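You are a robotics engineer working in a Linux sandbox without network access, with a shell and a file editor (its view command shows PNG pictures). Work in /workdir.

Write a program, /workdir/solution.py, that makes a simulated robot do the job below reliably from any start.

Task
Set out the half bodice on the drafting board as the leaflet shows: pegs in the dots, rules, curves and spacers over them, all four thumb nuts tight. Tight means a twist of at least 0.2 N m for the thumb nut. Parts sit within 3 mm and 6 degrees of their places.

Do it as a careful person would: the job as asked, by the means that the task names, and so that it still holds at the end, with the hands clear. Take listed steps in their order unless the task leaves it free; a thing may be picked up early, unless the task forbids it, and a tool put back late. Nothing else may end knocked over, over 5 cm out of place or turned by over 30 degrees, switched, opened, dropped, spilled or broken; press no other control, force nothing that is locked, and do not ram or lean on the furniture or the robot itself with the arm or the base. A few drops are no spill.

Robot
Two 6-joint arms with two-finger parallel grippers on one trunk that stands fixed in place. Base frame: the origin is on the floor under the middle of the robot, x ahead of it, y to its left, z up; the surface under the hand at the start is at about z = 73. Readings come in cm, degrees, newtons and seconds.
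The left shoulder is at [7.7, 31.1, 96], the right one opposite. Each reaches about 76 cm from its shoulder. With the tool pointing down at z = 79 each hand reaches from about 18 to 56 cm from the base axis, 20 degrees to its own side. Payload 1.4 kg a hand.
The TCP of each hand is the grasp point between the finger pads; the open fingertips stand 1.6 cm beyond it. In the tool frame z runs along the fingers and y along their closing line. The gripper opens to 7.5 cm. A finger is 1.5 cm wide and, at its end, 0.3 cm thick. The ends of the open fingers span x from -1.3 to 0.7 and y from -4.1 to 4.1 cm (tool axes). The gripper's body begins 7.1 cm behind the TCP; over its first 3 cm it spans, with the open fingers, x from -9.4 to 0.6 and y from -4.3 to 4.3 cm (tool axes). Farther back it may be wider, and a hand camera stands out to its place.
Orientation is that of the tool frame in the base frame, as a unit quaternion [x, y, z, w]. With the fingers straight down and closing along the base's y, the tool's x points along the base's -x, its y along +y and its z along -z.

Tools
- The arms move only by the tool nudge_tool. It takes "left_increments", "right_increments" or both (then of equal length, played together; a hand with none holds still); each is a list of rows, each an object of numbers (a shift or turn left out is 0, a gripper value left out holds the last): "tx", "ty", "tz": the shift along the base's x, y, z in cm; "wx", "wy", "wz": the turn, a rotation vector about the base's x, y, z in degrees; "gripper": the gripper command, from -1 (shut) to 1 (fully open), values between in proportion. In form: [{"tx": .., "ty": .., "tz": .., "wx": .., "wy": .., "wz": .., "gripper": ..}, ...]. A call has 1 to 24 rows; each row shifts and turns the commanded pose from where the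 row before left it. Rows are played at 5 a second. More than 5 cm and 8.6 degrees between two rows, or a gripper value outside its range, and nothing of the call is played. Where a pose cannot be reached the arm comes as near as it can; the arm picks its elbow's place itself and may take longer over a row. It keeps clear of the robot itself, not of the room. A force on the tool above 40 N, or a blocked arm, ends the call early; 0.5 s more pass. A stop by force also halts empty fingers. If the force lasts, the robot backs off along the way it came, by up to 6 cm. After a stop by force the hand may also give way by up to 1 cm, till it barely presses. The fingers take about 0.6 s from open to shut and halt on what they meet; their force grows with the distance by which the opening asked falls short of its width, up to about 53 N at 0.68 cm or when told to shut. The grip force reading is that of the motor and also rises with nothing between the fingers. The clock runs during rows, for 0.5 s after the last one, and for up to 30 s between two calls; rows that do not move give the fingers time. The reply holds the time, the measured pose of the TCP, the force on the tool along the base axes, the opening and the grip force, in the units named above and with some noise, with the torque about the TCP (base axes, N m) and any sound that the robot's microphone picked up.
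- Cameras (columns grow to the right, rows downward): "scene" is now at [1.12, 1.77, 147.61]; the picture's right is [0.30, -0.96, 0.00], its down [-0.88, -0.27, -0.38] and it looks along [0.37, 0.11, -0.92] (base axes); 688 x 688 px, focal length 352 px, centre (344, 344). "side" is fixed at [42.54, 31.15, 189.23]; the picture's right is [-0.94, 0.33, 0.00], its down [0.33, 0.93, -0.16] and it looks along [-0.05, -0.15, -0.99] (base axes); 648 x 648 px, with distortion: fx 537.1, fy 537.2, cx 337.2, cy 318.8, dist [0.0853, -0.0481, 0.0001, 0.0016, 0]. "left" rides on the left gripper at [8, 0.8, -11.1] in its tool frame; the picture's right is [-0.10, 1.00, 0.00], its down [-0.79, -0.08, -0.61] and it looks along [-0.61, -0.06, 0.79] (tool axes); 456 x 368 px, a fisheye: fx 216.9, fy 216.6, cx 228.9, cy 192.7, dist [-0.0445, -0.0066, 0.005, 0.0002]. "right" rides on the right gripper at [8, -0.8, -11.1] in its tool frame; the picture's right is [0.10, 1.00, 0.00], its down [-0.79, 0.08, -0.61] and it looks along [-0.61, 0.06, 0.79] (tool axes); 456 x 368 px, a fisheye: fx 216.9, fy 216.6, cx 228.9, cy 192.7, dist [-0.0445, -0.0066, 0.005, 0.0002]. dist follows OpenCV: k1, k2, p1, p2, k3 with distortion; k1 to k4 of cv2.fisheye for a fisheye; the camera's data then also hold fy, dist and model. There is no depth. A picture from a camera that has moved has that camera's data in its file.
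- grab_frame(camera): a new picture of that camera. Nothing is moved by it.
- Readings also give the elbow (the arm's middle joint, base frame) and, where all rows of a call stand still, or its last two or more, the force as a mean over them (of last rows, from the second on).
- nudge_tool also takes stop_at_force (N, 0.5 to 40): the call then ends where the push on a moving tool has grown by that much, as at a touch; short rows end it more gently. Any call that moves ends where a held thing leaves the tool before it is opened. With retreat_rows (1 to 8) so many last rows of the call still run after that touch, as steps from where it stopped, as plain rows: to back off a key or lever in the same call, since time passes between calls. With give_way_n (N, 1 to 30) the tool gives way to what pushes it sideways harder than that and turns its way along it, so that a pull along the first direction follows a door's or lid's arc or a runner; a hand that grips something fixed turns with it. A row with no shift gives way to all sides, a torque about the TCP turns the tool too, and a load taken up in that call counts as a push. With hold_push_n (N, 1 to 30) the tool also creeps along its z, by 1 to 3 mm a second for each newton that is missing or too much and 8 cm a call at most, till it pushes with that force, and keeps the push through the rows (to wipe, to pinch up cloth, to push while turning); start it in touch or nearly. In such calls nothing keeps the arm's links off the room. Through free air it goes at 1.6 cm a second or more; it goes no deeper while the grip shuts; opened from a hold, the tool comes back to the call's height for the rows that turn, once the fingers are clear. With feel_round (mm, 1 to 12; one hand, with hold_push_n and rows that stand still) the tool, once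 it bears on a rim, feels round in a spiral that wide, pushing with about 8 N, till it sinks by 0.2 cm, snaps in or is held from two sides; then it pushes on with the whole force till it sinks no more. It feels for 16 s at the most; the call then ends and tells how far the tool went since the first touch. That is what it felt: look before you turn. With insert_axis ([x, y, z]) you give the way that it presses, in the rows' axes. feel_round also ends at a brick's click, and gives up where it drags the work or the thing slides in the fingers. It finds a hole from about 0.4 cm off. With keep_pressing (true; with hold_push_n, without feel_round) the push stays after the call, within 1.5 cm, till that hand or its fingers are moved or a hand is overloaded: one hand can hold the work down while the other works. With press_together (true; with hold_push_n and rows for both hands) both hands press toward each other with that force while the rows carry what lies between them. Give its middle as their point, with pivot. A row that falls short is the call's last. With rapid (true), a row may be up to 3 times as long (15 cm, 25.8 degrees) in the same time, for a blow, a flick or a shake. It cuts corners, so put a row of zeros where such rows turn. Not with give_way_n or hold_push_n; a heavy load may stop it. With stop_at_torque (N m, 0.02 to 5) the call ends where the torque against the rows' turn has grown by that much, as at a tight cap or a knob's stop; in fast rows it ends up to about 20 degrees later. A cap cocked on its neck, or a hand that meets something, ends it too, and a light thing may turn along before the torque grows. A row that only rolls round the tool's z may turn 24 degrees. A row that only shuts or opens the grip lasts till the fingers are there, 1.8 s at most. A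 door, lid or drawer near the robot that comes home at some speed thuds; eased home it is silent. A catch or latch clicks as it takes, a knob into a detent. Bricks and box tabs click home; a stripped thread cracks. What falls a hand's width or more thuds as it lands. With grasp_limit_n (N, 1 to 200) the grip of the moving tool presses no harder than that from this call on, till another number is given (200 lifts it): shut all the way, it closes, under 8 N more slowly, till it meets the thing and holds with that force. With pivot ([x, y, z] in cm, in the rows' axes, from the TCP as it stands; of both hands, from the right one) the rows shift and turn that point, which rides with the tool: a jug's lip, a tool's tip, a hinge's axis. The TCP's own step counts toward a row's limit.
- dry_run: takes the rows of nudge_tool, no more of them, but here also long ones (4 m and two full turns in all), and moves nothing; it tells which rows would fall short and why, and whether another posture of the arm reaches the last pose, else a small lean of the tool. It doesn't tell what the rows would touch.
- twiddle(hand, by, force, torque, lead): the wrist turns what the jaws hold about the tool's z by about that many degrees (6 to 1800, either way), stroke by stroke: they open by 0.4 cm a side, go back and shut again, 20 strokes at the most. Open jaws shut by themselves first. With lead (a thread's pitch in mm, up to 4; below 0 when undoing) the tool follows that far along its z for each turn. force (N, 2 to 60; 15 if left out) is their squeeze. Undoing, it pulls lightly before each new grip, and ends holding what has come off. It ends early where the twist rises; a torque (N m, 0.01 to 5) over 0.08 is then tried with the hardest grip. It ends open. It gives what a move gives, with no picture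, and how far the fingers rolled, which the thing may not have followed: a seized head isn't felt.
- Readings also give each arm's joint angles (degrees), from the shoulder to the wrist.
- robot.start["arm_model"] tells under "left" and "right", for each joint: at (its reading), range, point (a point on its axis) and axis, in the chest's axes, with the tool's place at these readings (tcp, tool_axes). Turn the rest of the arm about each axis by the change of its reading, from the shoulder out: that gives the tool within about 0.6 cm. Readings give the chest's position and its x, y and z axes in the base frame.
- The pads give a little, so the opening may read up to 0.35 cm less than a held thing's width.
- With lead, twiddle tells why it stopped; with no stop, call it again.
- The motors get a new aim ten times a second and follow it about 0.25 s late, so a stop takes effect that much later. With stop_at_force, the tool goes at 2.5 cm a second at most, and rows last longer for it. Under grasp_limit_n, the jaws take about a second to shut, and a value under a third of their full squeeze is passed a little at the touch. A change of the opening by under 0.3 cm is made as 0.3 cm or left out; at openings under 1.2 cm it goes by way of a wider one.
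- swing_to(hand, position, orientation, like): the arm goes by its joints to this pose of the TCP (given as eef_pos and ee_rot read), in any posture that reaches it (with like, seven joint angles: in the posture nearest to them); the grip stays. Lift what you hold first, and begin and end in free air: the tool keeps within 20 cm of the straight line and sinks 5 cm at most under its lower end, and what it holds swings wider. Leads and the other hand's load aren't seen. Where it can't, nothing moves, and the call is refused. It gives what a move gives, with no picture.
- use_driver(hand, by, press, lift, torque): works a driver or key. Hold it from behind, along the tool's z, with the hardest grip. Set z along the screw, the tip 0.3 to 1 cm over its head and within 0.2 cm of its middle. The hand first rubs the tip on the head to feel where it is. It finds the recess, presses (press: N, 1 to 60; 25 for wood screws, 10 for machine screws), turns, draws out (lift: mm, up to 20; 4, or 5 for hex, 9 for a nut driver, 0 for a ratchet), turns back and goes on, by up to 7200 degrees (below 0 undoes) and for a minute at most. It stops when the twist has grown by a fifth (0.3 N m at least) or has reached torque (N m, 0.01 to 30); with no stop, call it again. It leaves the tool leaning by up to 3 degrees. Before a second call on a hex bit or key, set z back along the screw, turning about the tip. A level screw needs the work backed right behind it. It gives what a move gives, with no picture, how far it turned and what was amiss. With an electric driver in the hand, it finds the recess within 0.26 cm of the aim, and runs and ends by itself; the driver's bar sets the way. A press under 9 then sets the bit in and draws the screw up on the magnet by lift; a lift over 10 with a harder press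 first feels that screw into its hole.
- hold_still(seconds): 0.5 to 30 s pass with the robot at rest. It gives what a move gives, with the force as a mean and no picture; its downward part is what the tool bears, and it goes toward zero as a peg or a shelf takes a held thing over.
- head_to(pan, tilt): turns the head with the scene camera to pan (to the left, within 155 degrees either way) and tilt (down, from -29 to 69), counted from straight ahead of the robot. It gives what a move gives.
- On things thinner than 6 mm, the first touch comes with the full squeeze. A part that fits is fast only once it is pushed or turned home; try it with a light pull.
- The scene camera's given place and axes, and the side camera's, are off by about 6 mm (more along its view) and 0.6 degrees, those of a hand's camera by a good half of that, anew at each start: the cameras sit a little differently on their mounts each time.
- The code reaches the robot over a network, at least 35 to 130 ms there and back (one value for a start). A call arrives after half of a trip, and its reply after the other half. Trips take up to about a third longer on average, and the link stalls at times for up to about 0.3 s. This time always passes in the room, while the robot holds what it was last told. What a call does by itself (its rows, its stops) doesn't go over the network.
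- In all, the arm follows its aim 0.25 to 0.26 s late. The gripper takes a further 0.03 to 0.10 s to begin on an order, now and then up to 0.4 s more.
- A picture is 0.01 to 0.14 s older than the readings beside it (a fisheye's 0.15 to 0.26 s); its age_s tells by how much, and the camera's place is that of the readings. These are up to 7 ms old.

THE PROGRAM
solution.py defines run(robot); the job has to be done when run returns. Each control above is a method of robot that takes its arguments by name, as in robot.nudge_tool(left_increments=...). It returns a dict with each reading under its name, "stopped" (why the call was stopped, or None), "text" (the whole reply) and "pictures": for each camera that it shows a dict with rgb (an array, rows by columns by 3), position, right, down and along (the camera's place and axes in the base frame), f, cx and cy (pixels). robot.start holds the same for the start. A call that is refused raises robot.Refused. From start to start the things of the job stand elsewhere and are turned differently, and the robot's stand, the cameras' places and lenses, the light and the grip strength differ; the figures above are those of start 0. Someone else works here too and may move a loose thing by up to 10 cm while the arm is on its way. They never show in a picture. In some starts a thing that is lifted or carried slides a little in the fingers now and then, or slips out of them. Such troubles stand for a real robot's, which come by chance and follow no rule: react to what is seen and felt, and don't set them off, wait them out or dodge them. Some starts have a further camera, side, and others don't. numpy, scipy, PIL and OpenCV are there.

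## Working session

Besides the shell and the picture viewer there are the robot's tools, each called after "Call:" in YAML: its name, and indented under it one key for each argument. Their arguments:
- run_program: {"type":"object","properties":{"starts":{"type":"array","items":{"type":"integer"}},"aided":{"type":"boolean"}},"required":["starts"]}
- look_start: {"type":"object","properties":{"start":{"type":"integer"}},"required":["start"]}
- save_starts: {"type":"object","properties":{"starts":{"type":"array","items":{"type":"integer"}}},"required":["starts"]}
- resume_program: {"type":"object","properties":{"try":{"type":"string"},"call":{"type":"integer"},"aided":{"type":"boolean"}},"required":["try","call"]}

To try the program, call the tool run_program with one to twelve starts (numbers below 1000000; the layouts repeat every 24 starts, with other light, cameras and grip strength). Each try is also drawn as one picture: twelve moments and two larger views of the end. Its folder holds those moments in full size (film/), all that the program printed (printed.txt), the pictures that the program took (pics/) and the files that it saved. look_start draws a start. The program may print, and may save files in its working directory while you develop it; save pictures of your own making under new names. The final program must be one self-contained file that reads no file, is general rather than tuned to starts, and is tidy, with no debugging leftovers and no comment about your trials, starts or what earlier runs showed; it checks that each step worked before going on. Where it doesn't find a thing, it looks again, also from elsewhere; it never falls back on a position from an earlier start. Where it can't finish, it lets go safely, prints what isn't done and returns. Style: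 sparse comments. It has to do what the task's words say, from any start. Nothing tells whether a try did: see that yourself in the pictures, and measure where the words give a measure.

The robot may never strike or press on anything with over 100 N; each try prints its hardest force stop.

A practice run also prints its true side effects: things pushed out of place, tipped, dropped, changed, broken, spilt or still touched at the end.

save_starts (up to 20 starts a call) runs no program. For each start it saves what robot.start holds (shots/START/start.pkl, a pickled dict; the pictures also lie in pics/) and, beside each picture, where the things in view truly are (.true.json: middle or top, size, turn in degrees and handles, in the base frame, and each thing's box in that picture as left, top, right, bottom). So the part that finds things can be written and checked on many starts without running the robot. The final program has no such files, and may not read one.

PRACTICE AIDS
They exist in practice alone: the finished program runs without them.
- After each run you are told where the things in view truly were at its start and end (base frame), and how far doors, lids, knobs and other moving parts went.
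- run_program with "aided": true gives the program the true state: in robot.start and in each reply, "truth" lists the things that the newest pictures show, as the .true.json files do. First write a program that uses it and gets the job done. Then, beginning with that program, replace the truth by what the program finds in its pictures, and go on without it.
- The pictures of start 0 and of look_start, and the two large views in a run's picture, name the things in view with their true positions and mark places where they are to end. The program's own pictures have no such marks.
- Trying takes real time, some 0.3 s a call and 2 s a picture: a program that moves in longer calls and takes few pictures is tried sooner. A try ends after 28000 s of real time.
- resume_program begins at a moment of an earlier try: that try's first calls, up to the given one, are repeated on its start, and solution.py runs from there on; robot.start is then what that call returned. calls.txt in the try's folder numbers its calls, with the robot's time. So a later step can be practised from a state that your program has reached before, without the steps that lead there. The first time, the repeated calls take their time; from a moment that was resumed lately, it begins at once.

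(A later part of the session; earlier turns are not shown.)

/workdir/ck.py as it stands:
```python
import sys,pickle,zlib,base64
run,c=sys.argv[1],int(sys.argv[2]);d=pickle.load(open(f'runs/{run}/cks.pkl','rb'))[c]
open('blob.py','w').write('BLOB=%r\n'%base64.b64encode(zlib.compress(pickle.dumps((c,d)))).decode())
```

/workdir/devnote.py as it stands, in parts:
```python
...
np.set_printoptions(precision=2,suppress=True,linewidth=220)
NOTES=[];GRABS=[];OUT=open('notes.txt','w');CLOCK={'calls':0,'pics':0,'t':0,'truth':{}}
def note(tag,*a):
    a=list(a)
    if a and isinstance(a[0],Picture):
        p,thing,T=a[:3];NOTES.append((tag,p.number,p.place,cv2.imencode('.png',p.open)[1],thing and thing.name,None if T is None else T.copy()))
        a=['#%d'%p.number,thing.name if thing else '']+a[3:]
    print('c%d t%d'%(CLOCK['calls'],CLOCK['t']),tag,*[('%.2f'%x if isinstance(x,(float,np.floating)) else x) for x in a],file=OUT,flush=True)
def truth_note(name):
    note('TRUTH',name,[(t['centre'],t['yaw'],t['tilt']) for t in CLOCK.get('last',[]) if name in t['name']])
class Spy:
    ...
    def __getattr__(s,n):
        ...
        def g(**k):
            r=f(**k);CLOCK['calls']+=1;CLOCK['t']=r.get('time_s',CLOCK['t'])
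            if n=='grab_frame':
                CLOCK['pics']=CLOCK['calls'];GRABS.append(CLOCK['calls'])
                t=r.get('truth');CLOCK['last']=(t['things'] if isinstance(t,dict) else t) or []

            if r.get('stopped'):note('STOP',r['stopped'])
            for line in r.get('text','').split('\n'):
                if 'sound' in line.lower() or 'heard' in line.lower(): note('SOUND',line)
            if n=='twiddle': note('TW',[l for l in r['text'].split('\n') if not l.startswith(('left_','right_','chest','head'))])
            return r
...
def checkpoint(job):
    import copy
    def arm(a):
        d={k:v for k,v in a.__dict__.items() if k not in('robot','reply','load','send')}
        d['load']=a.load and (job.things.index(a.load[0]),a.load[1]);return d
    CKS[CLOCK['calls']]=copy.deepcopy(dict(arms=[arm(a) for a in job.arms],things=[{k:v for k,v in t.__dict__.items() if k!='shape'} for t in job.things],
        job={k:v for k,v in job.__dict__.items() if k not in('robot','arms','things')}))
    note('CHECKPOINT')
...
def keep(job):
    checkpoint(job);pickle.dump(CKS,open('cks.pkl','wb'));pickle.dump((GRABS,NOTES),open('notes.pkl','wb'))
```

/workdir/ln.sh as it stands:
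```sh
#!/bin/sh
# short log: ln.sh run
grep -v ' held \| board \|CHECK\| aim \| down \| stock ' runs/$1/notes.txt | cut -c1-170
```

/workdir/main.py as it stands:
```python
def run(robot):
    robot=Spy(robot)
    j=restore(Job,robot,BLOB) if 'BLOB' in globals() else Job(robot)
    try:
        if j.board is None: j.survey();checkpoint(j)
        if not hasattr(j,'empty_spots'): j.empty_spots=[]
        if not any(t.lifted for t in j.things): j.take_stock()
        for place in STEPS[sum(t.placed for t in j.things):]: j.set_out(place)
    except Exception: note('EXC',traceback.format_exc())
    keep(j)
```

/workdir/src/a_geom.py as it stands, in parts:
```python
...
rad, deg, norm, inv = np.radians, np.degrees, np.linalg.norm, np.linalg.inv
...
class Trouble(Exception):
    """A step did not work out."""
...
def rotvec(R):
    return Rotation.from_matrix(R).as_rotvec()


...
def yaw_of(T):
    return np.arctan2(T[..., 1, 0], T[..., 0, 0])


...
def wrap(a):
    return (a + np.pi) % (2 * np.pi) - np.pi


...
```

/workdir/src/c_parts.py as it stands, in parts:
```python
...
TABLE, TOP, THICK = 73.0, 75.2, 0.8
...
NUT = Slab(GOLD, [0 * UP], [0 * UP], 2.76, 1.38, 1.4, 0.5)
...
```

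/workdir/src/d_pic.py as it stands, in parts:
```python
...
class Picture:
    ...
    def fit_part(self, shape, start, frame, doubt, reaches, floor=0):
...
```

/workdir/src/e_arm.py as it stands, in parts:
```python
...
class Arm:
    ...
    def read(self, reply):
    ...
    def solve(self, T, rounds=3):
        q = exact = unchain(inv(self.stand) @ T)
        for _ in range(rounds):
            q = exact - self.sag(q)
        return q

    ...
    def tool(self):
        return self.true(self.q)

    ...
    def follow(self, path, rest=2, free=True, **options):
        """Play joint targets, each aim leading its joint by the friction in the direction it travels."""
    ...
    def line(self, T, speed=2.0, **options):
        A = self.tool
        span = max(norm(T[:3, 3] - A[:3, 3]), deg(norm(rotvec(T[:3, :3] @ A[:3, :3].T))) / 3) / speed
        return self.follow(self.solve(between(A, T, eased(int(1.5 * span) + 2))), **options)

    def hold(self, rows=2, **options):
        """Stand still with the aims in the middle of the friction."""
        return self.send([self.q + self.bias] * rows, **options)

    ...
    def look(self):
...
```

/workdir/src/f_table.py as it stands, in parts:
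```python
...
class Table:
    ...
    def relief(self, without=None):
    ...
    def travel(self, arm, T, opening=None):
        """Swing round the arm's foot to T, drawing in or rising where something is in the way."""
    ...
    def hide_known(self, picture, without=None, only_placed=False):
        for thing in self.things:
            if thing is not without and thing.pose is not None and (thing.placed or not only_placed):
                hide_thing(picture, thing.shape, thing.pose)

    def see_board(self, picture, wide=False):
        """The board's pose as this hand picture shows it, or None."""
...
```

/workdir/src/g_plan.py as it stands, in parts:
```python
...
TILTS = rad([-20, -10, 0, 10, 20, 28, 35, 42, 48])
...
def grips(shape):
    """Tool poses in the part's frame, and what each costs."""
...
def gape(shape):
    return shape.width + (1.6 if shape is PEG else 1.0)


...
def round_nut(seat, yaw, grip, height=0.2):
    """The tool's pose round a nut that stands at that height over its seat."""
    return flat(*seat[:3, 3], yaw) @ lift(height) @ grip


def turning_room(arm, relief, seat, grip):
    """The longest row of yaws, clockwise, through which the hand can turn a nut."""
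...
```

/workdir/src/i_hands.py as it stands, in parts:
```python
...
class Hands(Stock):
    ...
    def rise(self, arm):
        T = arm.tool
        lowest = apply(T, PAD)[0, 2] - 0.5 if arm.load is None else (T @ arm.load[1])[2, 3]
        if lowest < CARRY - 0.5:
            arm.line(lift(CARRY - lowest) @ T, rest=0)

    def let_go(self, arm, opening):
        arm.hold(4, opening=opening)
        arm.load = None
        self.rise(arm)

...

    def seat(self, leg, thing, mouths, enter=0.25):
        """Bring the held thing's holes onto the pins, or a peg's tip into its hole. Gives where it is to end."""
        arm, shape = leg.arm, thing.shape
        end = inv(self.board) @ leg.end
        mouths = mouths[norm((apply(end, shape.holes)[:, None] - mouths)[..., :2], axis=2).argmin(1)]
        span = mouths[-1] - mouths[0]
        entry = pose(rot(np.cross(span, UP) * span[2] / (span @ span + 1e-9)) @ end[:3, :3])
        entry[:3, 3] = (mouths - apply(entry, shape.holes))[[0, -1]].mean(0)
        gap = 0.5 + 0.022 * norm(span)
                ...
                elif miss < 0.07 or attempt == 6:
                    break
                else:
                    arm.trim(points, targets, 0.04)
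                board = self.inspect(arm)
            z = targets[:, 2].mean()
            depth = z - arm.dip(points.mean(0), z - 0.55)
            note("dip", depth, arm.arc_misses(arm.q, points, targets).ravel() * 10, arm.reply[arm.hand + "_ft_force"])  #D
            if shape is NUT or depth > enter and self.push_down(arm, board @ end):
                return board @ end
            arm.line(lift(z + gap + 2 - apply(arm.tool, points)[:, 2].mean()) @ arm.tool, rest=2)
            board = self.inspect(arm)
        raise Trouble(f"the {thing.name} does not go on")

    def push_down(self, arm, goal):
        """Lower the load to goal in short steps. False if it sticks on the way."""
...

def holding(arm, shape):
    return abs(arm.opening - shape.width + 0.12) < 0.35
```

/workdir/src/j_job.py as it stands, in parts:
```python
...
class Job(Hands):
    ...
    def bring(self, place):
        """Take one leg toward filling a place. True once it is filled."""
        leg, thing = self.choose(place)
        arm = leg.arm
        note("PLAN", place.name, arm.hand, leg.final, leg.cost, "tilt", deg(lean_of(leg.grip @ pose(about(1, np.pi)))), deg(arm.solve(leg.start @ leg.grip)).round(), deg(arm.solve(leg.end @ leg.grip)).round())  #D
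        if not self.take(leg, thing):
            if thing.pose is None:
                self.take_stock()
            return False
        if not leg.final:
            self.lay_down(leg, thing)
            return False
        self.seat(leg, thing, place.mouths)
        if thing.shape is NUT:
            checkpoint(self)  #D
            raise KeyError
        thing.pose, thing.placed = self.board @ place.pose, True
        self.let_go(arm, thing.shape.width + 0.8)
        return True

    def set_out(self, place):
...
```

```bash
cd /workdir; python3 - <<'E'
import re
p='src/i_hands.py';s=open(p).read()
s=s.replace('''            if shape is NUT or depth > enter and self.push_down(arm, board @ end):
                return board @ end
''','''            if self.catch_thread(arm, board @ end, z) if shape is NUT else depth > 0.25 and self.push_down(arm, board @ end):
                return board @ end
            arm.look(); note("MISSED", thing.name); truth_note(thing.name)  #D
''').replace("def seat(self, leg, thing, mouths, enter=0.25):","def seat(self, leg, thing, mouths):")
s=s.replace('''

def holding(arm, shape):''','''
    def catch_thread(self, arm, seat, stud_top):
        """Turn the held nut with a light push. True if it has sunk onto its stud."""
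        held = arm.load[1]
        yaws = turning_room(arm, self.relief(arm.load[0]), seat, inv(held))
        height = stud_top - seat[2, 3]
        wind(arm, seat, inv(held), yaws[-1] if len(yaws) else nut_yaw(arm, seat) - 0.5, (height - 0.5, height - 0.8), free=False)
        sunk = stud_top - (arm.tool @ held)[2, 3]
        note("thread", sunk, (inv(seat) @ arm.tool @ held)[:2, 3] * 10, arm.reply[arm.hand + "_ft_force"], arm.reply[arm.hand + "_moment"])  #D
        return sunk > 0.3

    def run_down(self, arm, thing, seat):
        """Screw a nut down, stroke by stroke, and tighten it."""
        relief, (G, own) = self.relief(thing), grips(NUT)
        rooms = [turning_room(arm, relief, seat, grip) for grip in G]
        k = np.argmin([cost + 80 / (len(yaws) + 0.01) for cost, yaws in zip(own, rooms)])
        grip, yaws = G[k], rooms[k]
        note("strokes", deg(TILTS[k]), deg(yaws[0] - yaws[-1]))  #D
        arm.hold(3, opening=gape(NUT))
        arm.load, thing.pose = None, seat
        if abs(arm.tool[2, 2] - grip[2, 2]) > 0.01:
            self.rise(arm)
            self.travel(arm, round_nut(seat, yaws[0], grip, 4))
            arm.line(round_nut(seat, yaws[0], grip))
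        turned, snug = 0, False
        while turned < rad(3600):
            wind(arm, seat, grip, yaws[0])
            arm.hold(3, opening=0)
            if not holding(arm, NUT):
                raise Trouble("the nut is not on its stud")
            tight = snug and tighten(arm, seat, grip)
            if not tight:
                snug = not wind(arm, seat, grip, yaws[-1], free=False, stop_at_torque=0.25)
                turned += yaws[0] - nut_yaw(arm, seat)
                note("cw", deg(turned), (arm.tool @ inv(grip))[:3, 3] - seat[:3, 3], arm.opening, arm.reply[arm.hand + "_ft_force"], arm.reply[arm.hand + "_moment"])  #D
            arm.hold(3, opening=gape(NUT))
            if tight:
                return
        raise Trouble("the nut does not get tight")


def nut_yaw(arm, seat):
    x, y = seat[:2, 3] - arm.foot[:2]
    return np.arctan2(y, x) + wrap(yaw_of(arm.tool) + np.pi - np.arctan2(y, x))


def wind(arm, seat, grip, yaw, heights=(0.2, 0.2), **options):
    """Swing the hand round a stud."""
    start = nut_yaw(arm, seat)
    t = np.linspace(0.04, 1, int(abs(deg(yaw - start)) / 7.5) + 2)
    return arm.follow(arm.solve(round_nut(seat, start + t * (yaw - start), grip, np.interp(t, (0, 1), heights))), **options)


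def tighten(arm, seat, grip):
    """Turn on in small steps till the wrist feels twice the twist that is asked for, on top of its own friction."""
    start, twists = nut_yaw(arm, seat), []
    for step in rad(np.arange(2, 30, 2)):
        arm.follow([arm.solve(round_nut(seat, start - step, grip))], free=False)
        twists.append(arm.reply[arm.hand + "_moment"][2])
        if min(twists[-2:]) > 0.5 and len(twists) > 1:
            break
    note("tighten", twists)  #D
    return max(twists) > 0.42


def holding(arm, shape):''')
open(p,'w').write(s)
p='src/j_job.py';s=open(p).read()
s=s.replace('''        self.seat(leg, thing, place.mouths)
        if thing.shape is NUT:
            checkpoint(self)  #D
            raise KeyError
        thing.pose, thing.placed = self.board @ place.pose, True
        self.let_go(arm, thing.shape.width + 0.8)
        return True
''','''        end = self.seat(leg, thing, place.mouths)
        if thing.shape is NUT:
            self.run_down(arm, thing, end)
        self.let_go(arm, thing.shape.width + 0.8)
        thing.pose, thing.placed = self.board @ place.pose, True
        self.confirm(arm, thing)
        return True

    def confirm(self, arm, thing):
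        """Look whether a thing that was let go lies in its place."""
        arm.hold()
        picture, shape = arm.look(), thing.shape
        fingers = picture.open.copy()
        self.hide_known(picture)
        board = self.see_board(picture)
        goal = thing.pose if board is None else board @ inv(self.board) @ thing.pose
        picture.open = fingers
        doubt = (rad(1), rad(1), 1e-4 if shape.round else rad(1), 0.2, 0.2, 0.2)
        T, share, count, left = picture.fit_part(shape, goal, goal, doubt, (4, 2.5, 1.5), TOP)
        note("confirm", picture, thing, T, share, count, board is not None, (inv(goal) @ T)[:3, 3] * 10, deg(rotvec((inv(goal) @ T)[:3, :3])))  #D
''')
open(p,'w').write(s)
p='devnote.py';s=open(p).read()
s=s.replace("CLOCK['last']=(t['things'] if isinstance(t,dict) else t) or []\n","CLOCK['last']=(t['things'] if isinstance(t,dict) else t) or [];TRUTHS[CLOCK['calls']]=CLOCK['last']\n")
s=s.replace("NOTES=[];","TRUTHS={};NOTES=[];").replace("pickle.dump((GRABS,NOTES),","pickle.dump((GRABS,NOTES,TRUTHS),")
open(p,'w').write(s)
E
python3 ck.py 023_start0 885; ./mk.sh devnote.py blob.py main.py; python3 -c "import solution"
```

```text
(no output)
```

Call:
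resume_program:
  try: "023_start0"
  call: 885
  aided: true

```text
start 0: the program ran to its end; ended at 2252 s after 330 calls; force stops 0; side effects: df board is still touched; picture: runs/030_start0/film.png
truly, at the start (base frame, cm): drafting board middle [31.7, 17.3, 75.9], turned -93.0 degrees; brass peg middle [52.7, 38.1, 75.8], turned 99.0 degrees; brass peg middle [53.3, 34.2, 75.8], turned 99.0 degrees; brass peg middle [53.9, 30.2, 75.8], turned 99.0 degrees; brass peg middle [54.5, 26.3, 75.8], turned 99.0 degrees; brass peg middle [55.1, 22.3, 75.8], turned 99.0 degrees; blue centre line rule middle [34.4, 45.2, 73.4], turned -3.0 degrees; red armhole line rule middle [27.7, 58.7, 73.4], turned -7.0 degrees; green side seam rule middle [27.6, -11.7, 73.4], turned -6.0 degrees; yellow chest line rule middle [29.1, 51.3, 73.4], turned 178.0 degrees; orange waist line rule middle [42.0, 66.0, 73.4], turned 8.0 degrees; purple neckline curve middle [21.8, -23.1, 73.4], turned -95.0 degrees; teal shoulder rule middle [45.5, -26.1, 73.4], turned -92.0 degrees; pink armhole curve middle [34.3, -23.6, 73.4], turned -97.0 degrees; black spacer middle [56.1, 1.0, 73.4], turned 151.0 degrees; black spacer middle [58.7, -17.0, 73.4], turned 103.0 degrees
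truly, at the end (base frame, cm): drafting board middle [31.7, 17.3, 75.9], turned -93.0 degrees; brass peg middle [44.4, 29.4, 76.0], turned 43.0 degrees; brass peg middle [25.5, 35.4, 76.0], turned 42.0 degrees; brass peg middle [25.1, 25.2, 76.0], turned 161.0 degrees; brass peg middle [24.6, 15.0, 76.0], turned 162.0 degrees; blue centre line rule middle [43.5, 12.9, 75.6], turned -93.0 degrees; red armhole line rule middle [25.0, 25.1, 75.6], turned -93.0 degrees; green side seam rule middle [20.3, 6.3, 75.6], turned -85.0 degrees; yellow chest line rule middle [31.6, 14.7, 76.4], turned 177.0 degrees; orange waist line rule middle [32.0, -3.1, 76.4], turned -3.0 degrees; purple neckline curve middle [40.1, 33.4, 76.4], turned -93.0 degrees; teal shoulder rule middle [30.6, 36.3, 77.2], turned -169.0 degrees; pink armhole curve middle [22.3, 20.3, 77.2], turned -93.0 degrees; black spacer middle [35.9, 37.4, 75.6], turned -172.0 degrees; black spacer middle [25.0, 25.3, 76.4], turned 170.0 degrees; black spacer middle [25.5, 35.3, 76.4], turned 135.0 degrees
```

```bash
cd /workdir; ./ln.sh 030_start0 | head -150
```

```text
c885 t0 PLAN the thumb nut at the waist point right True 2.76 tilt 10.00 [23. 47. 91. 32. -2.  1.] [ 36.  50.  76.  46.  -8. -31.]
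c889 t1534 sight #889 nut 0.85 47 [0.02 0.02] moved [ 1.09 -1.56] -0.00
c891 t1536 sight #891 nut 0.89 49 [0.02 0.01] moved [-0.17  0.3 ] 0.00
c894 t1540 sight #894 nut 0.87 48 [0.02 0.02] moved [ 0.04 -0.08] 0.00
c896 t1543 grip nut off [ 1.15 -0.33 -0.21] width 2.64
c929 t1587 dip 0.20 [ 0.03 -0.73] [-6.4, -3.7, 6.0]
c930 t1592 thread 0.57 [0.4 0.2] [-6.9, -3.3, 1.7] [-0.14, 0.06, 0.09]
c930 t1592 strokes 0.00 200.00
c939 t1617 cw 199.29 [-0.06  0.06 -0.17] 2.64 [7.3, 5.1, -1.2] [-0.16, 0.02, 0.1]
c945 t1635 cw 398.69 [-0.03  0.02 -0.17] 2.67 [7.6, 5.3, -1.0] [-0.13, 0.01, 0.12]
c951 t1653 cw 598.00 [-0.04  0.05 -0.08] 2.61 [7.0, 5.4, -1.0] [-0.06, -0.08, 0.07]
c957 t1671 cw 796.95 [-0.06  0.12  0.03] 2.67 [5.7, 4.9, -1.0] [-0.03, -0.14, 0.09]
c963 t1690 cw 996.07 [-0.06  0.09  0.09] 2.58 [7.2, 5.6, -1.0] [-0.15, -0.06, 0.12]
c969 t1710 cw 1195.09 [-0.02  0.04  0.07] 2.67 [6.6, 4.7, -0.7] [0.03, -0.27, 0.12]
c975 t1729 cw 1394.21 [-0.06  0.08  0.05] 2.58 [6.2, 4.2, -0.5] [0.05, -0.28, 0.1]
c981 t1748 cw 1593.23 [-0.04  0.07  0.07] 2.67 [6.1, 4.9, -1.3] [0.02, -0.21, 0.11]
c987 t1768 cw 1792.17 [-0.06  0.09  0.13] 2.58 [6.4, 5.3, -0.2] [-0.09, -0.12, 0.13]
c993 t1788 cw 1991.22 [-0.01  0.02  0.1 ] 2.67 [6.1, 5.7, -0.3] [-0.01, -0.21, 0.07]
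c998 t1801 STOP stopped in row 10 (right hand): the torque grew by the amount asked; the commanded pose is now the measured one
c998 t1801 SHORT left_eef_pos: [7.87, 58.65, 98.45]
c998 t1801 cw 2055.40 [-0.   -0.21  0.25] 2.58 [0.5, 0.2, -1.2] [-0.05, -0.03, -0.29]
c1006 t1812 tighten [0.09, 0.32, 0.5, 0.58, 0.57]
c1011 t1817 confirm #1011 nut 0.42 23 False [-0.4  -0.83  0.29] [ 0.13 -0.08  0.  ]
c1011 t1817 PLAN the thumb nut at the side point left True 7.01 tilt 0.00 [-16.  68.  53.  60.  -2. -94.] [-58.  33. 108.  40.  -1. -82.]
c1018 t1837 sight #1018 nut 0.93 51 [0.02 0.02] moved [-0.71 -0.16] -0.00
c1020 t1840 sight #1020 nut 0.89 49 [0.02 0.02] moved [-0.22 -0.09] -0.00
c1022 t1843 grip nut off [1.3  0.36 2.32] width 2.61
c1046 t1879 dip 0.15 [-0.22  0.35] [-2.7, 5.3, 4.6]
c1047 t1882 thread 0.55 [-0.2  -2.64] [-2.2, 5.4, 2.5] [0.23, -0.11, 0.08]
c1047 t1882 strokes 0.00 80.00
c1051 t1894 cw 79.64 [-0.02 -0.09  0.08] 2.67 [-2.7, 7.3, -0.7] [-0.11, -0.05, 0.09]
c1055 t1904 cw 159.12 [ 0.02 -0.12  0.21] 2.70 [-3.5, 6.9, 0.6] [-0.14, 0.0, 0.06]
c1059 t1915 cw 238.88 [ 0.06 -0.13  0.16] 2.67 [-3.8, 6.0, -0.9] [-0.08, -0.09, 0.08]
c1063 t1925 cw 318.37 [ 0.   -0.11  0.24] 2.61 [-1.7, 4.4, 0.4] [-0.01, -0.04, 0.08]
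c1067 t1935 cw 397.70 [ 0.06 -0.2   0.22] 2.58 [-3.0, 6.4, -0.6] [0.13, 0.03, 0.05]
c1071 t1945 cw 477.10 [ 0.03 -0.18  0.26] 2.64 [-1.6, 3.5, -0.4] [0.16, -0.01, 0.09]
c1075 t1955 cw 556.79 [ 0.05 -0.16  0.25] 2.67 [-3.6, 7.0, 0.1] [-0.21, 0.05, 0.05]
c1079 t1965 cw 636.12 [ 0.03 -0.06  0.21] 2.67 [-3.6, 6.4, -0.1] [0.05, -0.02, 0.06]
c1083 t1976 cw 715.49 [ 0.06 -0.2   0.23] 2.58 [-2.5, 5.2, -0.6] [0.03, 0.08, 0.1]
c1087 t1987 cw 794.83 [ 0.09 -0.18  0.22] 2.58 [-2.8, 5.6, -0.3] [0.04, 0.02, 0.07]
c1091 t1997 cw 874.38 [ 0.09 -0.19  0.24] 2.64 [-0.6, 2.9, 0.3] [0.05, 0.07, 0.07]
c1095 t2008 cw 953.83 [ 0.07 -0.13  0.2 ] 2.67 [-1.1, 3.0, 0.1] [0.02, 0.0, 0.08]
c1099 t2019 cw 1033.39 [ 0.05 -0.1   0.24] 2.67 [-2.8, 7.7, -0.4] [-0.08, -0.06, 0.05]
c1103 t2029 cw 1113.16 [ 0.06 -0.13  0.18] 2.58 [-1.8, 5.0, 0.3] [0.1, 0.05, 0.08]
c1107 t2038 cw 1192.82 [ 0.03 -0.14  0.28] 2.58 [-2.9, 8.3, 0.9] [-0.19, -0.12, 0.12]
c1111 t2048 cw 1272.31 [ 0.02 -0.14  0.23] 2.64 [-2.6, 4.3, 0.1] [0.2, -0.02, 0.08]
c1115 t2058 cw 1351.50 [ 0.06 -0.15  0.19] 2.67 [-3.0, 6.3, 0.0] [0.11, 0.02, 0.08]
c1119 t2067 cw 1430.69 [ 0.09 -0.18  0.19] 2.67 [-3.1, 6.6, -0.3] [0.11, -0.05, 0.06]
c1123 t2078 cw 1510.27 [ 0.11 -0.21  0.12] 2.58 [-0.9, 3.5, 0.1] [0.14, -0.04, 0.06]
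c1127 t2087 cw 1589.56 [ 0.19 -0.28  0.24] 2.55 [-2.4, 4.7, 0.0] [0.19, -0.16, 0.09]
c1131 t2096 cw 1669.01 [ 0.04 -0.12  0.24] 2.64 [-2.3, 6.4, -0.1] [-0.03, 0.0, 0.07]
c1135 t2107 cw 1748.65 [ 0.06 -0.1   0.26] 2.67 [-3.3, 7.2, 0.6] [-0.15, -0.02, 0.08]
c1139 t2117 cw 1827.90 [-0.02 -0.02  0.16] 2.67 [-3.7, 6.0, 0.2] [0.13, -0.07, 0.08]
c1143 t2126 cw 1907.18 [ 0.11 -0.2   0.21] 2.58 [-2.7, 5.8, 0.5] [0.0, -0.22, 0.08]
c1147 t2136 cw 1986.86 [ 0.06 -0.17  0.22] 2.58 [-1.3, 3.6, 0.3] [0.18, -0.08, 0.08]
c1151 t2146 cw 2066.44 [ 0.05 -0.15  0.19] 2.64 [-4.0, 6.7, 1.2] [0.1, -0.08, 0.06]
c1155 t2156 cw 2145.43 [ 0.05 -0.14  0.26] 2.67 [-3.5, 7.8, 0.5] [-0.09, 0.02, 0.2]
c1159 t2164 STOP stopped in row 4 (left hand): the torque grew by the amount asked; the commanded pose is now the measured one
c1159 t2164 SHORT left_eef_pos: [21.25, -2.74, 79.06]
c1159 t2164 cw 2155.73 [-0.08 -0.22  0.17] 2.67 [3.4, -2.7, 1.7] [-0.21, -0.09, -0.26]
c1168 t2175 tighten [-0.09, 0.2, 0.39, 0.4, 0.55, 0.54]
c1173 t2180 confirm #1173 nut 0.95 52 False [ 2.32  0.06 -1.42] [ 0.11 -0.01  0.  ]
c1173 t2180 PLAN the thumb nut at the nape point left True 5.94 tilt 35.00 [-36.  68.  56.  21.   1.   4.] [  5.  10. 146.  -4. -23. -31.]
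c1178 t2188 sight #1178 nut 0.89 49 [0.03 0.03] moved [-2.58  2.8 ] -0.00
c1180 t2191 sight #1180 nut 0.93 51 [0.04 0.04] moved [ 0.16 -0.24] 0.00
c1182 t2195 grip nut off [ 2.19 -0.81  2.4 ] width 2.58
c1207 t2230 dip -0.01 [-0.09  0.57] [-7.5, -1.0, 8.3]
c1208 t2235 thread 0.31 [ 8.21 -8.15] [-3.8, -3.6, 2.8] [-0.08, -0.08, 0.03]
c1208 t2235 strokes 0.00 200.00
c1215 t2252 EXC Traceback (most recent call last):
  File "solution.py", line 1645, in run
    for place in STEPS[sum(t.placed for t in j.things):]: j.set_out(place)
                                                          ~~~~~~~~~^^^^^^^
  File "solution.py", line 1581, in set_out
    if self.bring(place):
       ~~~~~~~~~~^^^^^^^
  File "solution.py", line 1559, in bring
    self.run_down(arm, thing, end)
    ~~~~~~~~~~~~~^^^^^^^^^^^^^^^^^
  File "solution.py", line 1492, in run_down
    raise Trouble("the nut is not on its stud")
<run_path>.Trouble: the nut is not on its stud
```

```bash
cd /workdir; stat -c '%y %n' runs/030_start0 runs/030_start0/* solution.py; awk '/PLAN the thumb nut at the nape/,0' runs/030_start0/notes.txt | cut -c1-170 | head -50; cat runs/030_start0/printed.txt | tail -5
```

```text
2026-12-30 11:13:19.713971475 +0000 runs/030_start0
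1970-01-01 00:00:00.000000000 +0000 runs/030_start0/calls.txt
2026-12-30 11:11:33.130778671 +0000 runs/030_start0/cks.pkl
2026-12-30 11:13:19.681971473 +0000 runs/030_start0/film
1970-01-01 00:00:00.000000000 +0000 runs/030_start0/film.png
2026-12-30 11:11:33.131010231 +0000 runs/030_start0/notes.pkl
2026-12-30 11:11:33.125966379 +0000 runs/030_start0/notes.txt
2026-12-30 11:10:55.496373771 +0000 runs/030_start0/pics
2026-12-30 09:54:00.952723086 +0000 runs/030_start0/printed.txt
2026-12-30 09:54:00.646716560 +0000 runs/030_start0/solution.py
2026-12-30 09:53:31.585945096 +0000 solution.py
c1173 t2180 PLAN the thumb nut at the nape point left True 5.94 tilt 35.00 [-36.  68.  56.  21.   1.   4.] [  5.  10. 146.  -4. -23. -31.]
c1178 t2188 sight #1178 nut 0.89 49 [0.03 0.03] moved [-2.58  2.8 ] -0.00
c1180 t2191 sight #1180 nut 0.93 51 [0.04 0.04] moved [ 0.16 -0.24] 0.00
c1182 t2195 grip nut off [ 2.19 -0.81  2.4 ] width 2.58
c1187 t2204 held #1187 nut 0.91 40 [0] moved [-1.12  0.03 -0.17] [ 0.04 -0.93  0.  ]
c1187 t2204 board #1187  1.00 44 moved [-2.08  1.48 -0.03]
c1187 t2204 aim step [-2.06 -1.13  0.  ] miss 7.76 over 2.38
c1189 t2206 held #1189 nut 0.80 35 [0] moved [-1.13  0.3  -0.12] [ 0.05 -0.77  0.  ]
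c1189 t2206 board #1189  1.00 32 moved [-1.67  1.42 -0.12]
c1189 t2206 aim step [-0.47 -0.22 -0.  ] miss 1.59 over 0.34
c1194 t2213 held #1194 nut 0.75 33 [0] moved [-0.7   0.58 -0.09] [ 0.02 -0.89  0.  ]
c1194 t2213 board #1194  1.00 35 moved [-0.41  1.79 -0.03]
c1194 t2213 aim step [-0.5  -0.27 -0.  ] miss 1.71 over 0.38
c1200 t2221 held #1200 nut 0.75 33 [0] moved [-0.86  0.49 -0.11] [ 0.02 -0.81  0.  ]
c1200 t2221 board #1200  1.00 33 moved [-1.28  1.81 -0.12]
c1200 t2221 aim step [0.3  0.03 0.  ] miss 1.00 over 0.51
c1205 t2228 held #1205 nut 0.80 35 [0] moved [-1.17  0.16 -0.15] [ 0.05 -0.95  0.  ]
c1205 t2228 board #1205  1.00 34 moved [-0.69  1.77 -0.05]
c1205 t2228 aim step [-0.07  0.18 -0.  ] miss 0.68 over 0.48
c1207 t2230 dip -0.01 [-0.09  0.57] [-7.5, -1.0, 8.3]
c1208 t2235 thread 0.31 [ 8.21 -8.15] [-3.8, -3.6, 2.8] [-0.08, -0.08, 0.03]
c1208 t2235 strokes 0.00 200.00
c1215 t2252 EXC Traceback (most recent call last):
  File "solution.py", line 1645, in run
    for place in STEPS[sum(t.placed for t in j.things):]: j.set_out(place)
                                                          ~~~~~~~~~^^^^^^^
  File "solution.py", line 1581, in set_out
    if self.bring(place):
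       ~~~~~~~~~~^^^^^^^
  File "solution.py", line 1559, in bring
    self.run_down(arm, thing, end)
    ~~~~~~~~~~~~~^^^^^^^^^^^^^^^^^
  File "solution.py", line 1492, in run_down
    raise Trouble("the nut is not on its stud")
<run_path>.Trouble: the nut is not on its stud

c1215 t2252 CHECKPOINT
```

```bash
cd /workdir; for r in runs/006_* runs/008_* runs/010_* runs/015_* runs/018* runs/020* runs/022* runs/023* runs/029* runs/030*; do echo $r $(stat -c '%y' $r/solution.py | cut -c12-19) pics $(stat -c '%y' $r/pics | cut -c12-19) end $(stat -c '%y' $r | cut -c12-19) $(tail -1 $r/calls.txt | cut -c1-60) npics $(ls $r/pics | grep -c png); done
```

```text
runs/006_start2 02:38:02 pics 02:43:03 end 02:43:21 309 558.3 s nudge_tool npics 76
runs/006_start3 02:38:02 pics 02:42:56 end 02:43:14 309 543.9 s nudge_tool npics 76
runs/006_start4 02:38:02 pics 02:43:12 end 02:43:30 308 561.3 s nudge_tool npics 76
runs/008_start0 03:13:50 pics 03:14:07 end 03:14:14 31 40.7 s dry_run npics 8
runs/008_start2 03:13:51 pics 03:13:58 end 03:14:01 4 11.9 s grab_frame npics 5
runs/008_start23 03:13:49 pics 03:13:55 end 03:13:59 4 11.7 s grab_frame npics 5
runs/010_start13 03:26:41 pics 03:28:18 end 03:28:25 91 213.6 s grab_frame npics 28
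runs/010_start2 03:26:41 pics 03:28:35 end 03:28:42 102 245.6 s grab_frame npics 30
runs/010_start20 03:26:41 pics 03:28:09 end 03:28:14 77 188.9 s grab_frame npics 25
runs/010_start7 03:26:41 pics 03:28:07 end 03:28:13 80 183.7 s grab_frame npics 25
runs/015_start0 03:50:02 pics 03:50:02 end 03:51:16 81 162.4 s nudge_tool npics 4
runs/015_start5 03:50:02 pics 03:50:03 end 03:51:15 81 159.7 s nudge_tool npics 4
runs/018_start0 04:05:43 pics 04:08:49 end 04:09:08 241 437.0 s grab_frame npics 36
runs/020_start0 05:47:50 pics 05:53:55 end 05:54:16 397 707.1 s nudge_tool npics 61
runs/022_start0 06:03:47 pics 06:23:08 end 06:23:30 882 1522.2 s grab_frame npics 115
runs/023_start0 06:26:23 pics 06:45:21 end 06:47:59 907 1558.9 s nudge_tool npics 7
runs/029_start0 09:20:58 pics 09:41:25 end 09:41:53 1013 1812.0 s grab_frame npics 12
runs/030_start0 09:54:00 pics 11:10:55 end 11:13:19 1215 2252.1 s nudge_tool npics 26
```

```bash
cd /workdir; for r in 029 030; do for f in $(ls runs/${r}_start0/pics/*.png); do echo -n "$(basename $f .png) $(stat -c '%y' $f | cut -c12-19); "; done; echo; done; for r in runs/02[4-8]*; do echo $r $(stat -c '%y' $r/solution.py | cut -c12-19) pics $(stat -c '%y' $r/pics | cut -c12-19) end $(stat -c '%y' $r | cut -c12-19) $(tail -1 $r/calls.txt | cut -c1-60) npics $(ls $r/pics | grep -c png); done; ls -la --time-style=full-iso runs/030_start0/film | head -20; cat runs/030_start0/calls.txt | sed -n '883,890p'; nproc; ps aux --sort=-%cpu | head -5
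```

```text
1005_right 00:00:00; 1030_right 00:00:00; 1038_right 00:00:00; 1045_right 00:00:00; 1051_right 00:00:00; 1058_right 00:00:00; 1063_right 00:00:00; 1068_right 00:00:00; 1073_right 00:00:00; 1078_right 00:00:00; 1082_right 00:00:00; 979_right 00:00:00; 
1075_right 00:00:00; 1082_left 00:00:00; 1084_left 00:00:00; 1090_left 00:00:00; 1092_left 00:00:00; 1105_left 00:00:00; 1107_left 00:00:00; 1240_left 00:00:00; 1245_left 00:00:00; 1247_left 00:00:00; 1255_left 00:00:00; 1257_left 00:00:00; 1262_left 00:00:00; 1268_left 00:00:00; 1273_left 00:00:00; 946_scene 00:00:00; 950_right 00:00:00; 952_right 00:00:00; 955_right 00:00:00; 961_right 00:00:00; 963_right 00:00:00; 976_right 00:00:00; 978_right 00:00:00; 983_right 00:00:00; 985_right 00:00:00; 987_right 00:00:00; 
runs/024_start0 06:51:28 pics 06:55:19 end 06:57:26 916 1594.5 s grab_frame npics 5
runs/025_start0 06:58:27 pics 07:07:46 end 07:10:06 962 1697.9 s nudge_tool npics 9
runs/026_start0 07:26:10 pics end 07:38:33 1020 1859.2 s nudge_tool npics 0
runs/027_start0 07:39:44 pics end 07:41:54 1024 1875.0 s nudge_tool npics 0
runs/028_start0 09:17:58 pics end 09:19:40 1001 1834.0 s nudge_tool npics 0
total 2160
drwxr-xr-x 2 agent agent   4096 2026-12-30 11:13:19.681971473 +0000 .
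drwxr-xr-x 4 agent agent   4096 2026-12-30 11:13:19.713971475 +0000 ..
-rw-r--r-- 1 agent agent 195395 1970-01-01 00:00:00.000000000 +0000 00_0s.png
-rw-r--r-- 1 agent agent 179779 1970-01-01 00:00:00.000000000 +0000 01_62s.png
-rw-r--r-- 1 agent agent 180941 1970-01-01 00:00:00.000000000 +0000 02_127s.png
-rw-r--r-- 1 agent agent 184167 1970-01-01 00:00:00.000000000 +0000 03_218s.png
-rw-r--r-- 1 agent agent 180938 1970-01-01 00:00:00.000000000 +0000 04_343s.png
-rw-r--r-- 1 agent agent 177747 1970-01-01 00:00:00.000000000 +0000 05_531s.png
-rw-r--r-- 1 agent agent 183606 1970-01-01 00:00:00.000000000 +0000 06_855s.png
-rw-r--r-- 1 agent agent 181186 1970-01-01 00:00:00.000000000 +0000 07_1053s.png
-rw-r--r-- 1 agent agent 181820 1970-01-01 00:00:00.000000000 +0000 08_1300s.png
-rw-r--r-- 1 agent agent 183370 1970-01-01 00:00:00.000000000 +0000 09_1524s.png
-rw-r--r-- 1 agent agent 170973 1970-01-01 00:00:00.000000000 +0000 10_1882s.png
-rw-r--r-- 1 agent agent 183620 1970-01-01 00:00:00.000000000 +0000 11_2252s.png
883 1523.1 s swing_to
884 1523.9 s swing_to
885 1524.0 s grab_frame
886 1529.8 s nudge_tool
887 1533.2 s nudge_tool
888 1534.2 s nudge_tool
889 1534.3 s grab_frame
890 1536.8 s nudge_tool
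2
USER       PID %CPU %MEM    VSZ   RSS TTY      STAT START   TIME COMMAND
agent     6445  7.1  0.0   5776  3016 ?        S    12:23   0:00 bash /dev/fd/3
root         1  0.2  0.3  65472 13436 ?        S<Ll 02:05   1:20 /process_api --firecracker-init --addr 0.0.0.0:2024 --max-ws-buffer-size 32768 --block-local-connections --log-vsock-port 5002 --control-vsock-port 5001 --listen-vsock-port 2024 --tcp-readiness-only --auth-required
root        15  0.0  0.0      0     0 ?        I    02:05   0:02 [rcu_preempt]stat: cannot statx 'runs/026_start0/pics': No such file or directory
ls: cannot access 'runs/026_start0/pics': No such file or directory
stat: cannot statx 'runs/027_start0/pics': No such file or directory
ls: cannot access 'runs/027_start0/pics': No such file or directory
stat: cannot statx 'runs/028_start0/pics': No such file or directory
ls: cannot access 'runs/028_start0/pics': No such file or directory
```

```bash
cd /workdir; cat an27.py; (/usr/bin/time -v python3 an27.py 2 2>&1 || true) | grep -v "^\s*\(Page\|Swap\|File\|Socket\|Signal\|Average\|Major\|Minor\|Vol\|Invol\|Exit\|System\|Percent\)" | cut -c1-200 | tail -40; free -m
```

```text
# offline planner on the true layouts
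from dev import *
import dev
class R: pass
def true_pose(t,shape,z):
    T=flat(t['centre'][0],t['centre'][1],z,rad(t['yaw']))
    if shape is None or shape.round: return T
    if 'rule' in t['name']: T=T@flat(0,0,0,-shape.headings[0])
    return T@shift(-(shape.outline.min(0)+shape.outline.max(0))/2*('curve' in t['name']))
def world(st):
    r=R();r.start=startof(st);j=Job(r);T=truth(st)
    j.board=true_pose([t for t in T if 'board' in t['name']][0],None,TOP)
    j.leaflet=j.board@flat(0,32,TABLE-TOP,np.pi/2)
    pegs=[t for t in T if 'peg' in t['name']];c=np.mean([t['centre'] for t in pegs],0)
    j.rack=flat(c[0],c[1],TABLE,rad(pegs[0]['yaw']))
    j.leaflet=find_leaflet(Picture(r.start['pictures']['scene']),j.board)
    used=[]
    for th in j.things:
        c=[t for t in T if th.name in t['name'] and t not in used]
        if not c: continue
        t=c[0];used.append(t);th.pose=true_pose(t,th.shape,PEG_IN_RACK if th.shape is PEG else TABLE)
    return j
if __name__=='__main__':
  for st in map(int,sys.argv[1:]):
    j=world(st);out=[];t0=time.process_time()
    for place in STEPS:
        s=''
        for k in range(4):
            try: leg,th=j.choose(place)
            except Trouble: s+='NONE' if any(t.pose is not None for t in j.loose(place.shape)) else '?';j.loose(place.shape)[0].placed=True;break
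            s+='%s%.0f'%(leg.arm.hand[0],leg.cost);tilt=deg(lean_of(leg.grip@pose(about(1,np.pi))))
            if tilt>15:s+='t%.0f'%tilt
            if lean_of(leg.end)>.01:s+='L%.0f'%deg(lean_of(leg.end))
            th.pose=leg.end
            if leg.final: th.placed=True;th.pose=j.board@place.pose;break
            s+='>'
        out.append(place.name.split()[1][:3]+':'+s)
    print(st,'%.0fs'%(time.process_time()-t0),' '.join(out),flush=True)
bash: line 147: /usr/bin/time: No such file or directory
               total        used        free      shared  buff/cache   available
Mem:            3984         228        3849          13          59        3755
Swap:              0           0           0
```

```bash
cd /workdir; sed -i 's/G=pickle.load(open(f.runs\/{run}\/notes.pkl.,.rb.))\[0\]/G=pickle.load(open(f"runs\/{run}\/notes.pkl","rb"))[0]/' vn.py; python3 vn.py 030_start0 1205 1011 1173 -k 2 -c 80 60 380 330 -n 3; python3 - <<'E'
import pickle
T=pickle.load(open('/workdir/runs/030_start0/notes.pkl','rb'))[2]
for k in T: print(k,[(t['centre'],t['tilt']) for t in T[k] if 'nut' in t['name']])
E
```

```text
889 []
891 []
894 []
900 [([53.8, 12.9, 73.7], 0), ([54.9, -5.5, 73.7], 0)]
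902 [([53.8, 12.9, 73.7], 0), ([54.9, -5.5, 73.7], 0)]
915 [([53.8, 12.9, 73.7], 0), ([54.9, -5.5, 73.7], 0)]
917 [([53.8, 12.9, 73.7], 0), ([54.9, -5.5, 73.7], 0)]
922 [([53.8, 12.9, 73.7], 0), ([54.9, -5.5, 73.7], 0)]
924 [([53.8, 12.9, 73.7], 0), ([54.9, -5.5, 73.7], 0)]
926 [([53.8, 12.9, 73.7], 0), ([54.9, -5.5, 73.7], 0)]
1011 []
1018 []
1020 []
1026 []
1028 []
1041 []
1043 []
1173 []
1178 []
1180 []
1187 []
1189 []
1194 []
1200 []
1205 []
```

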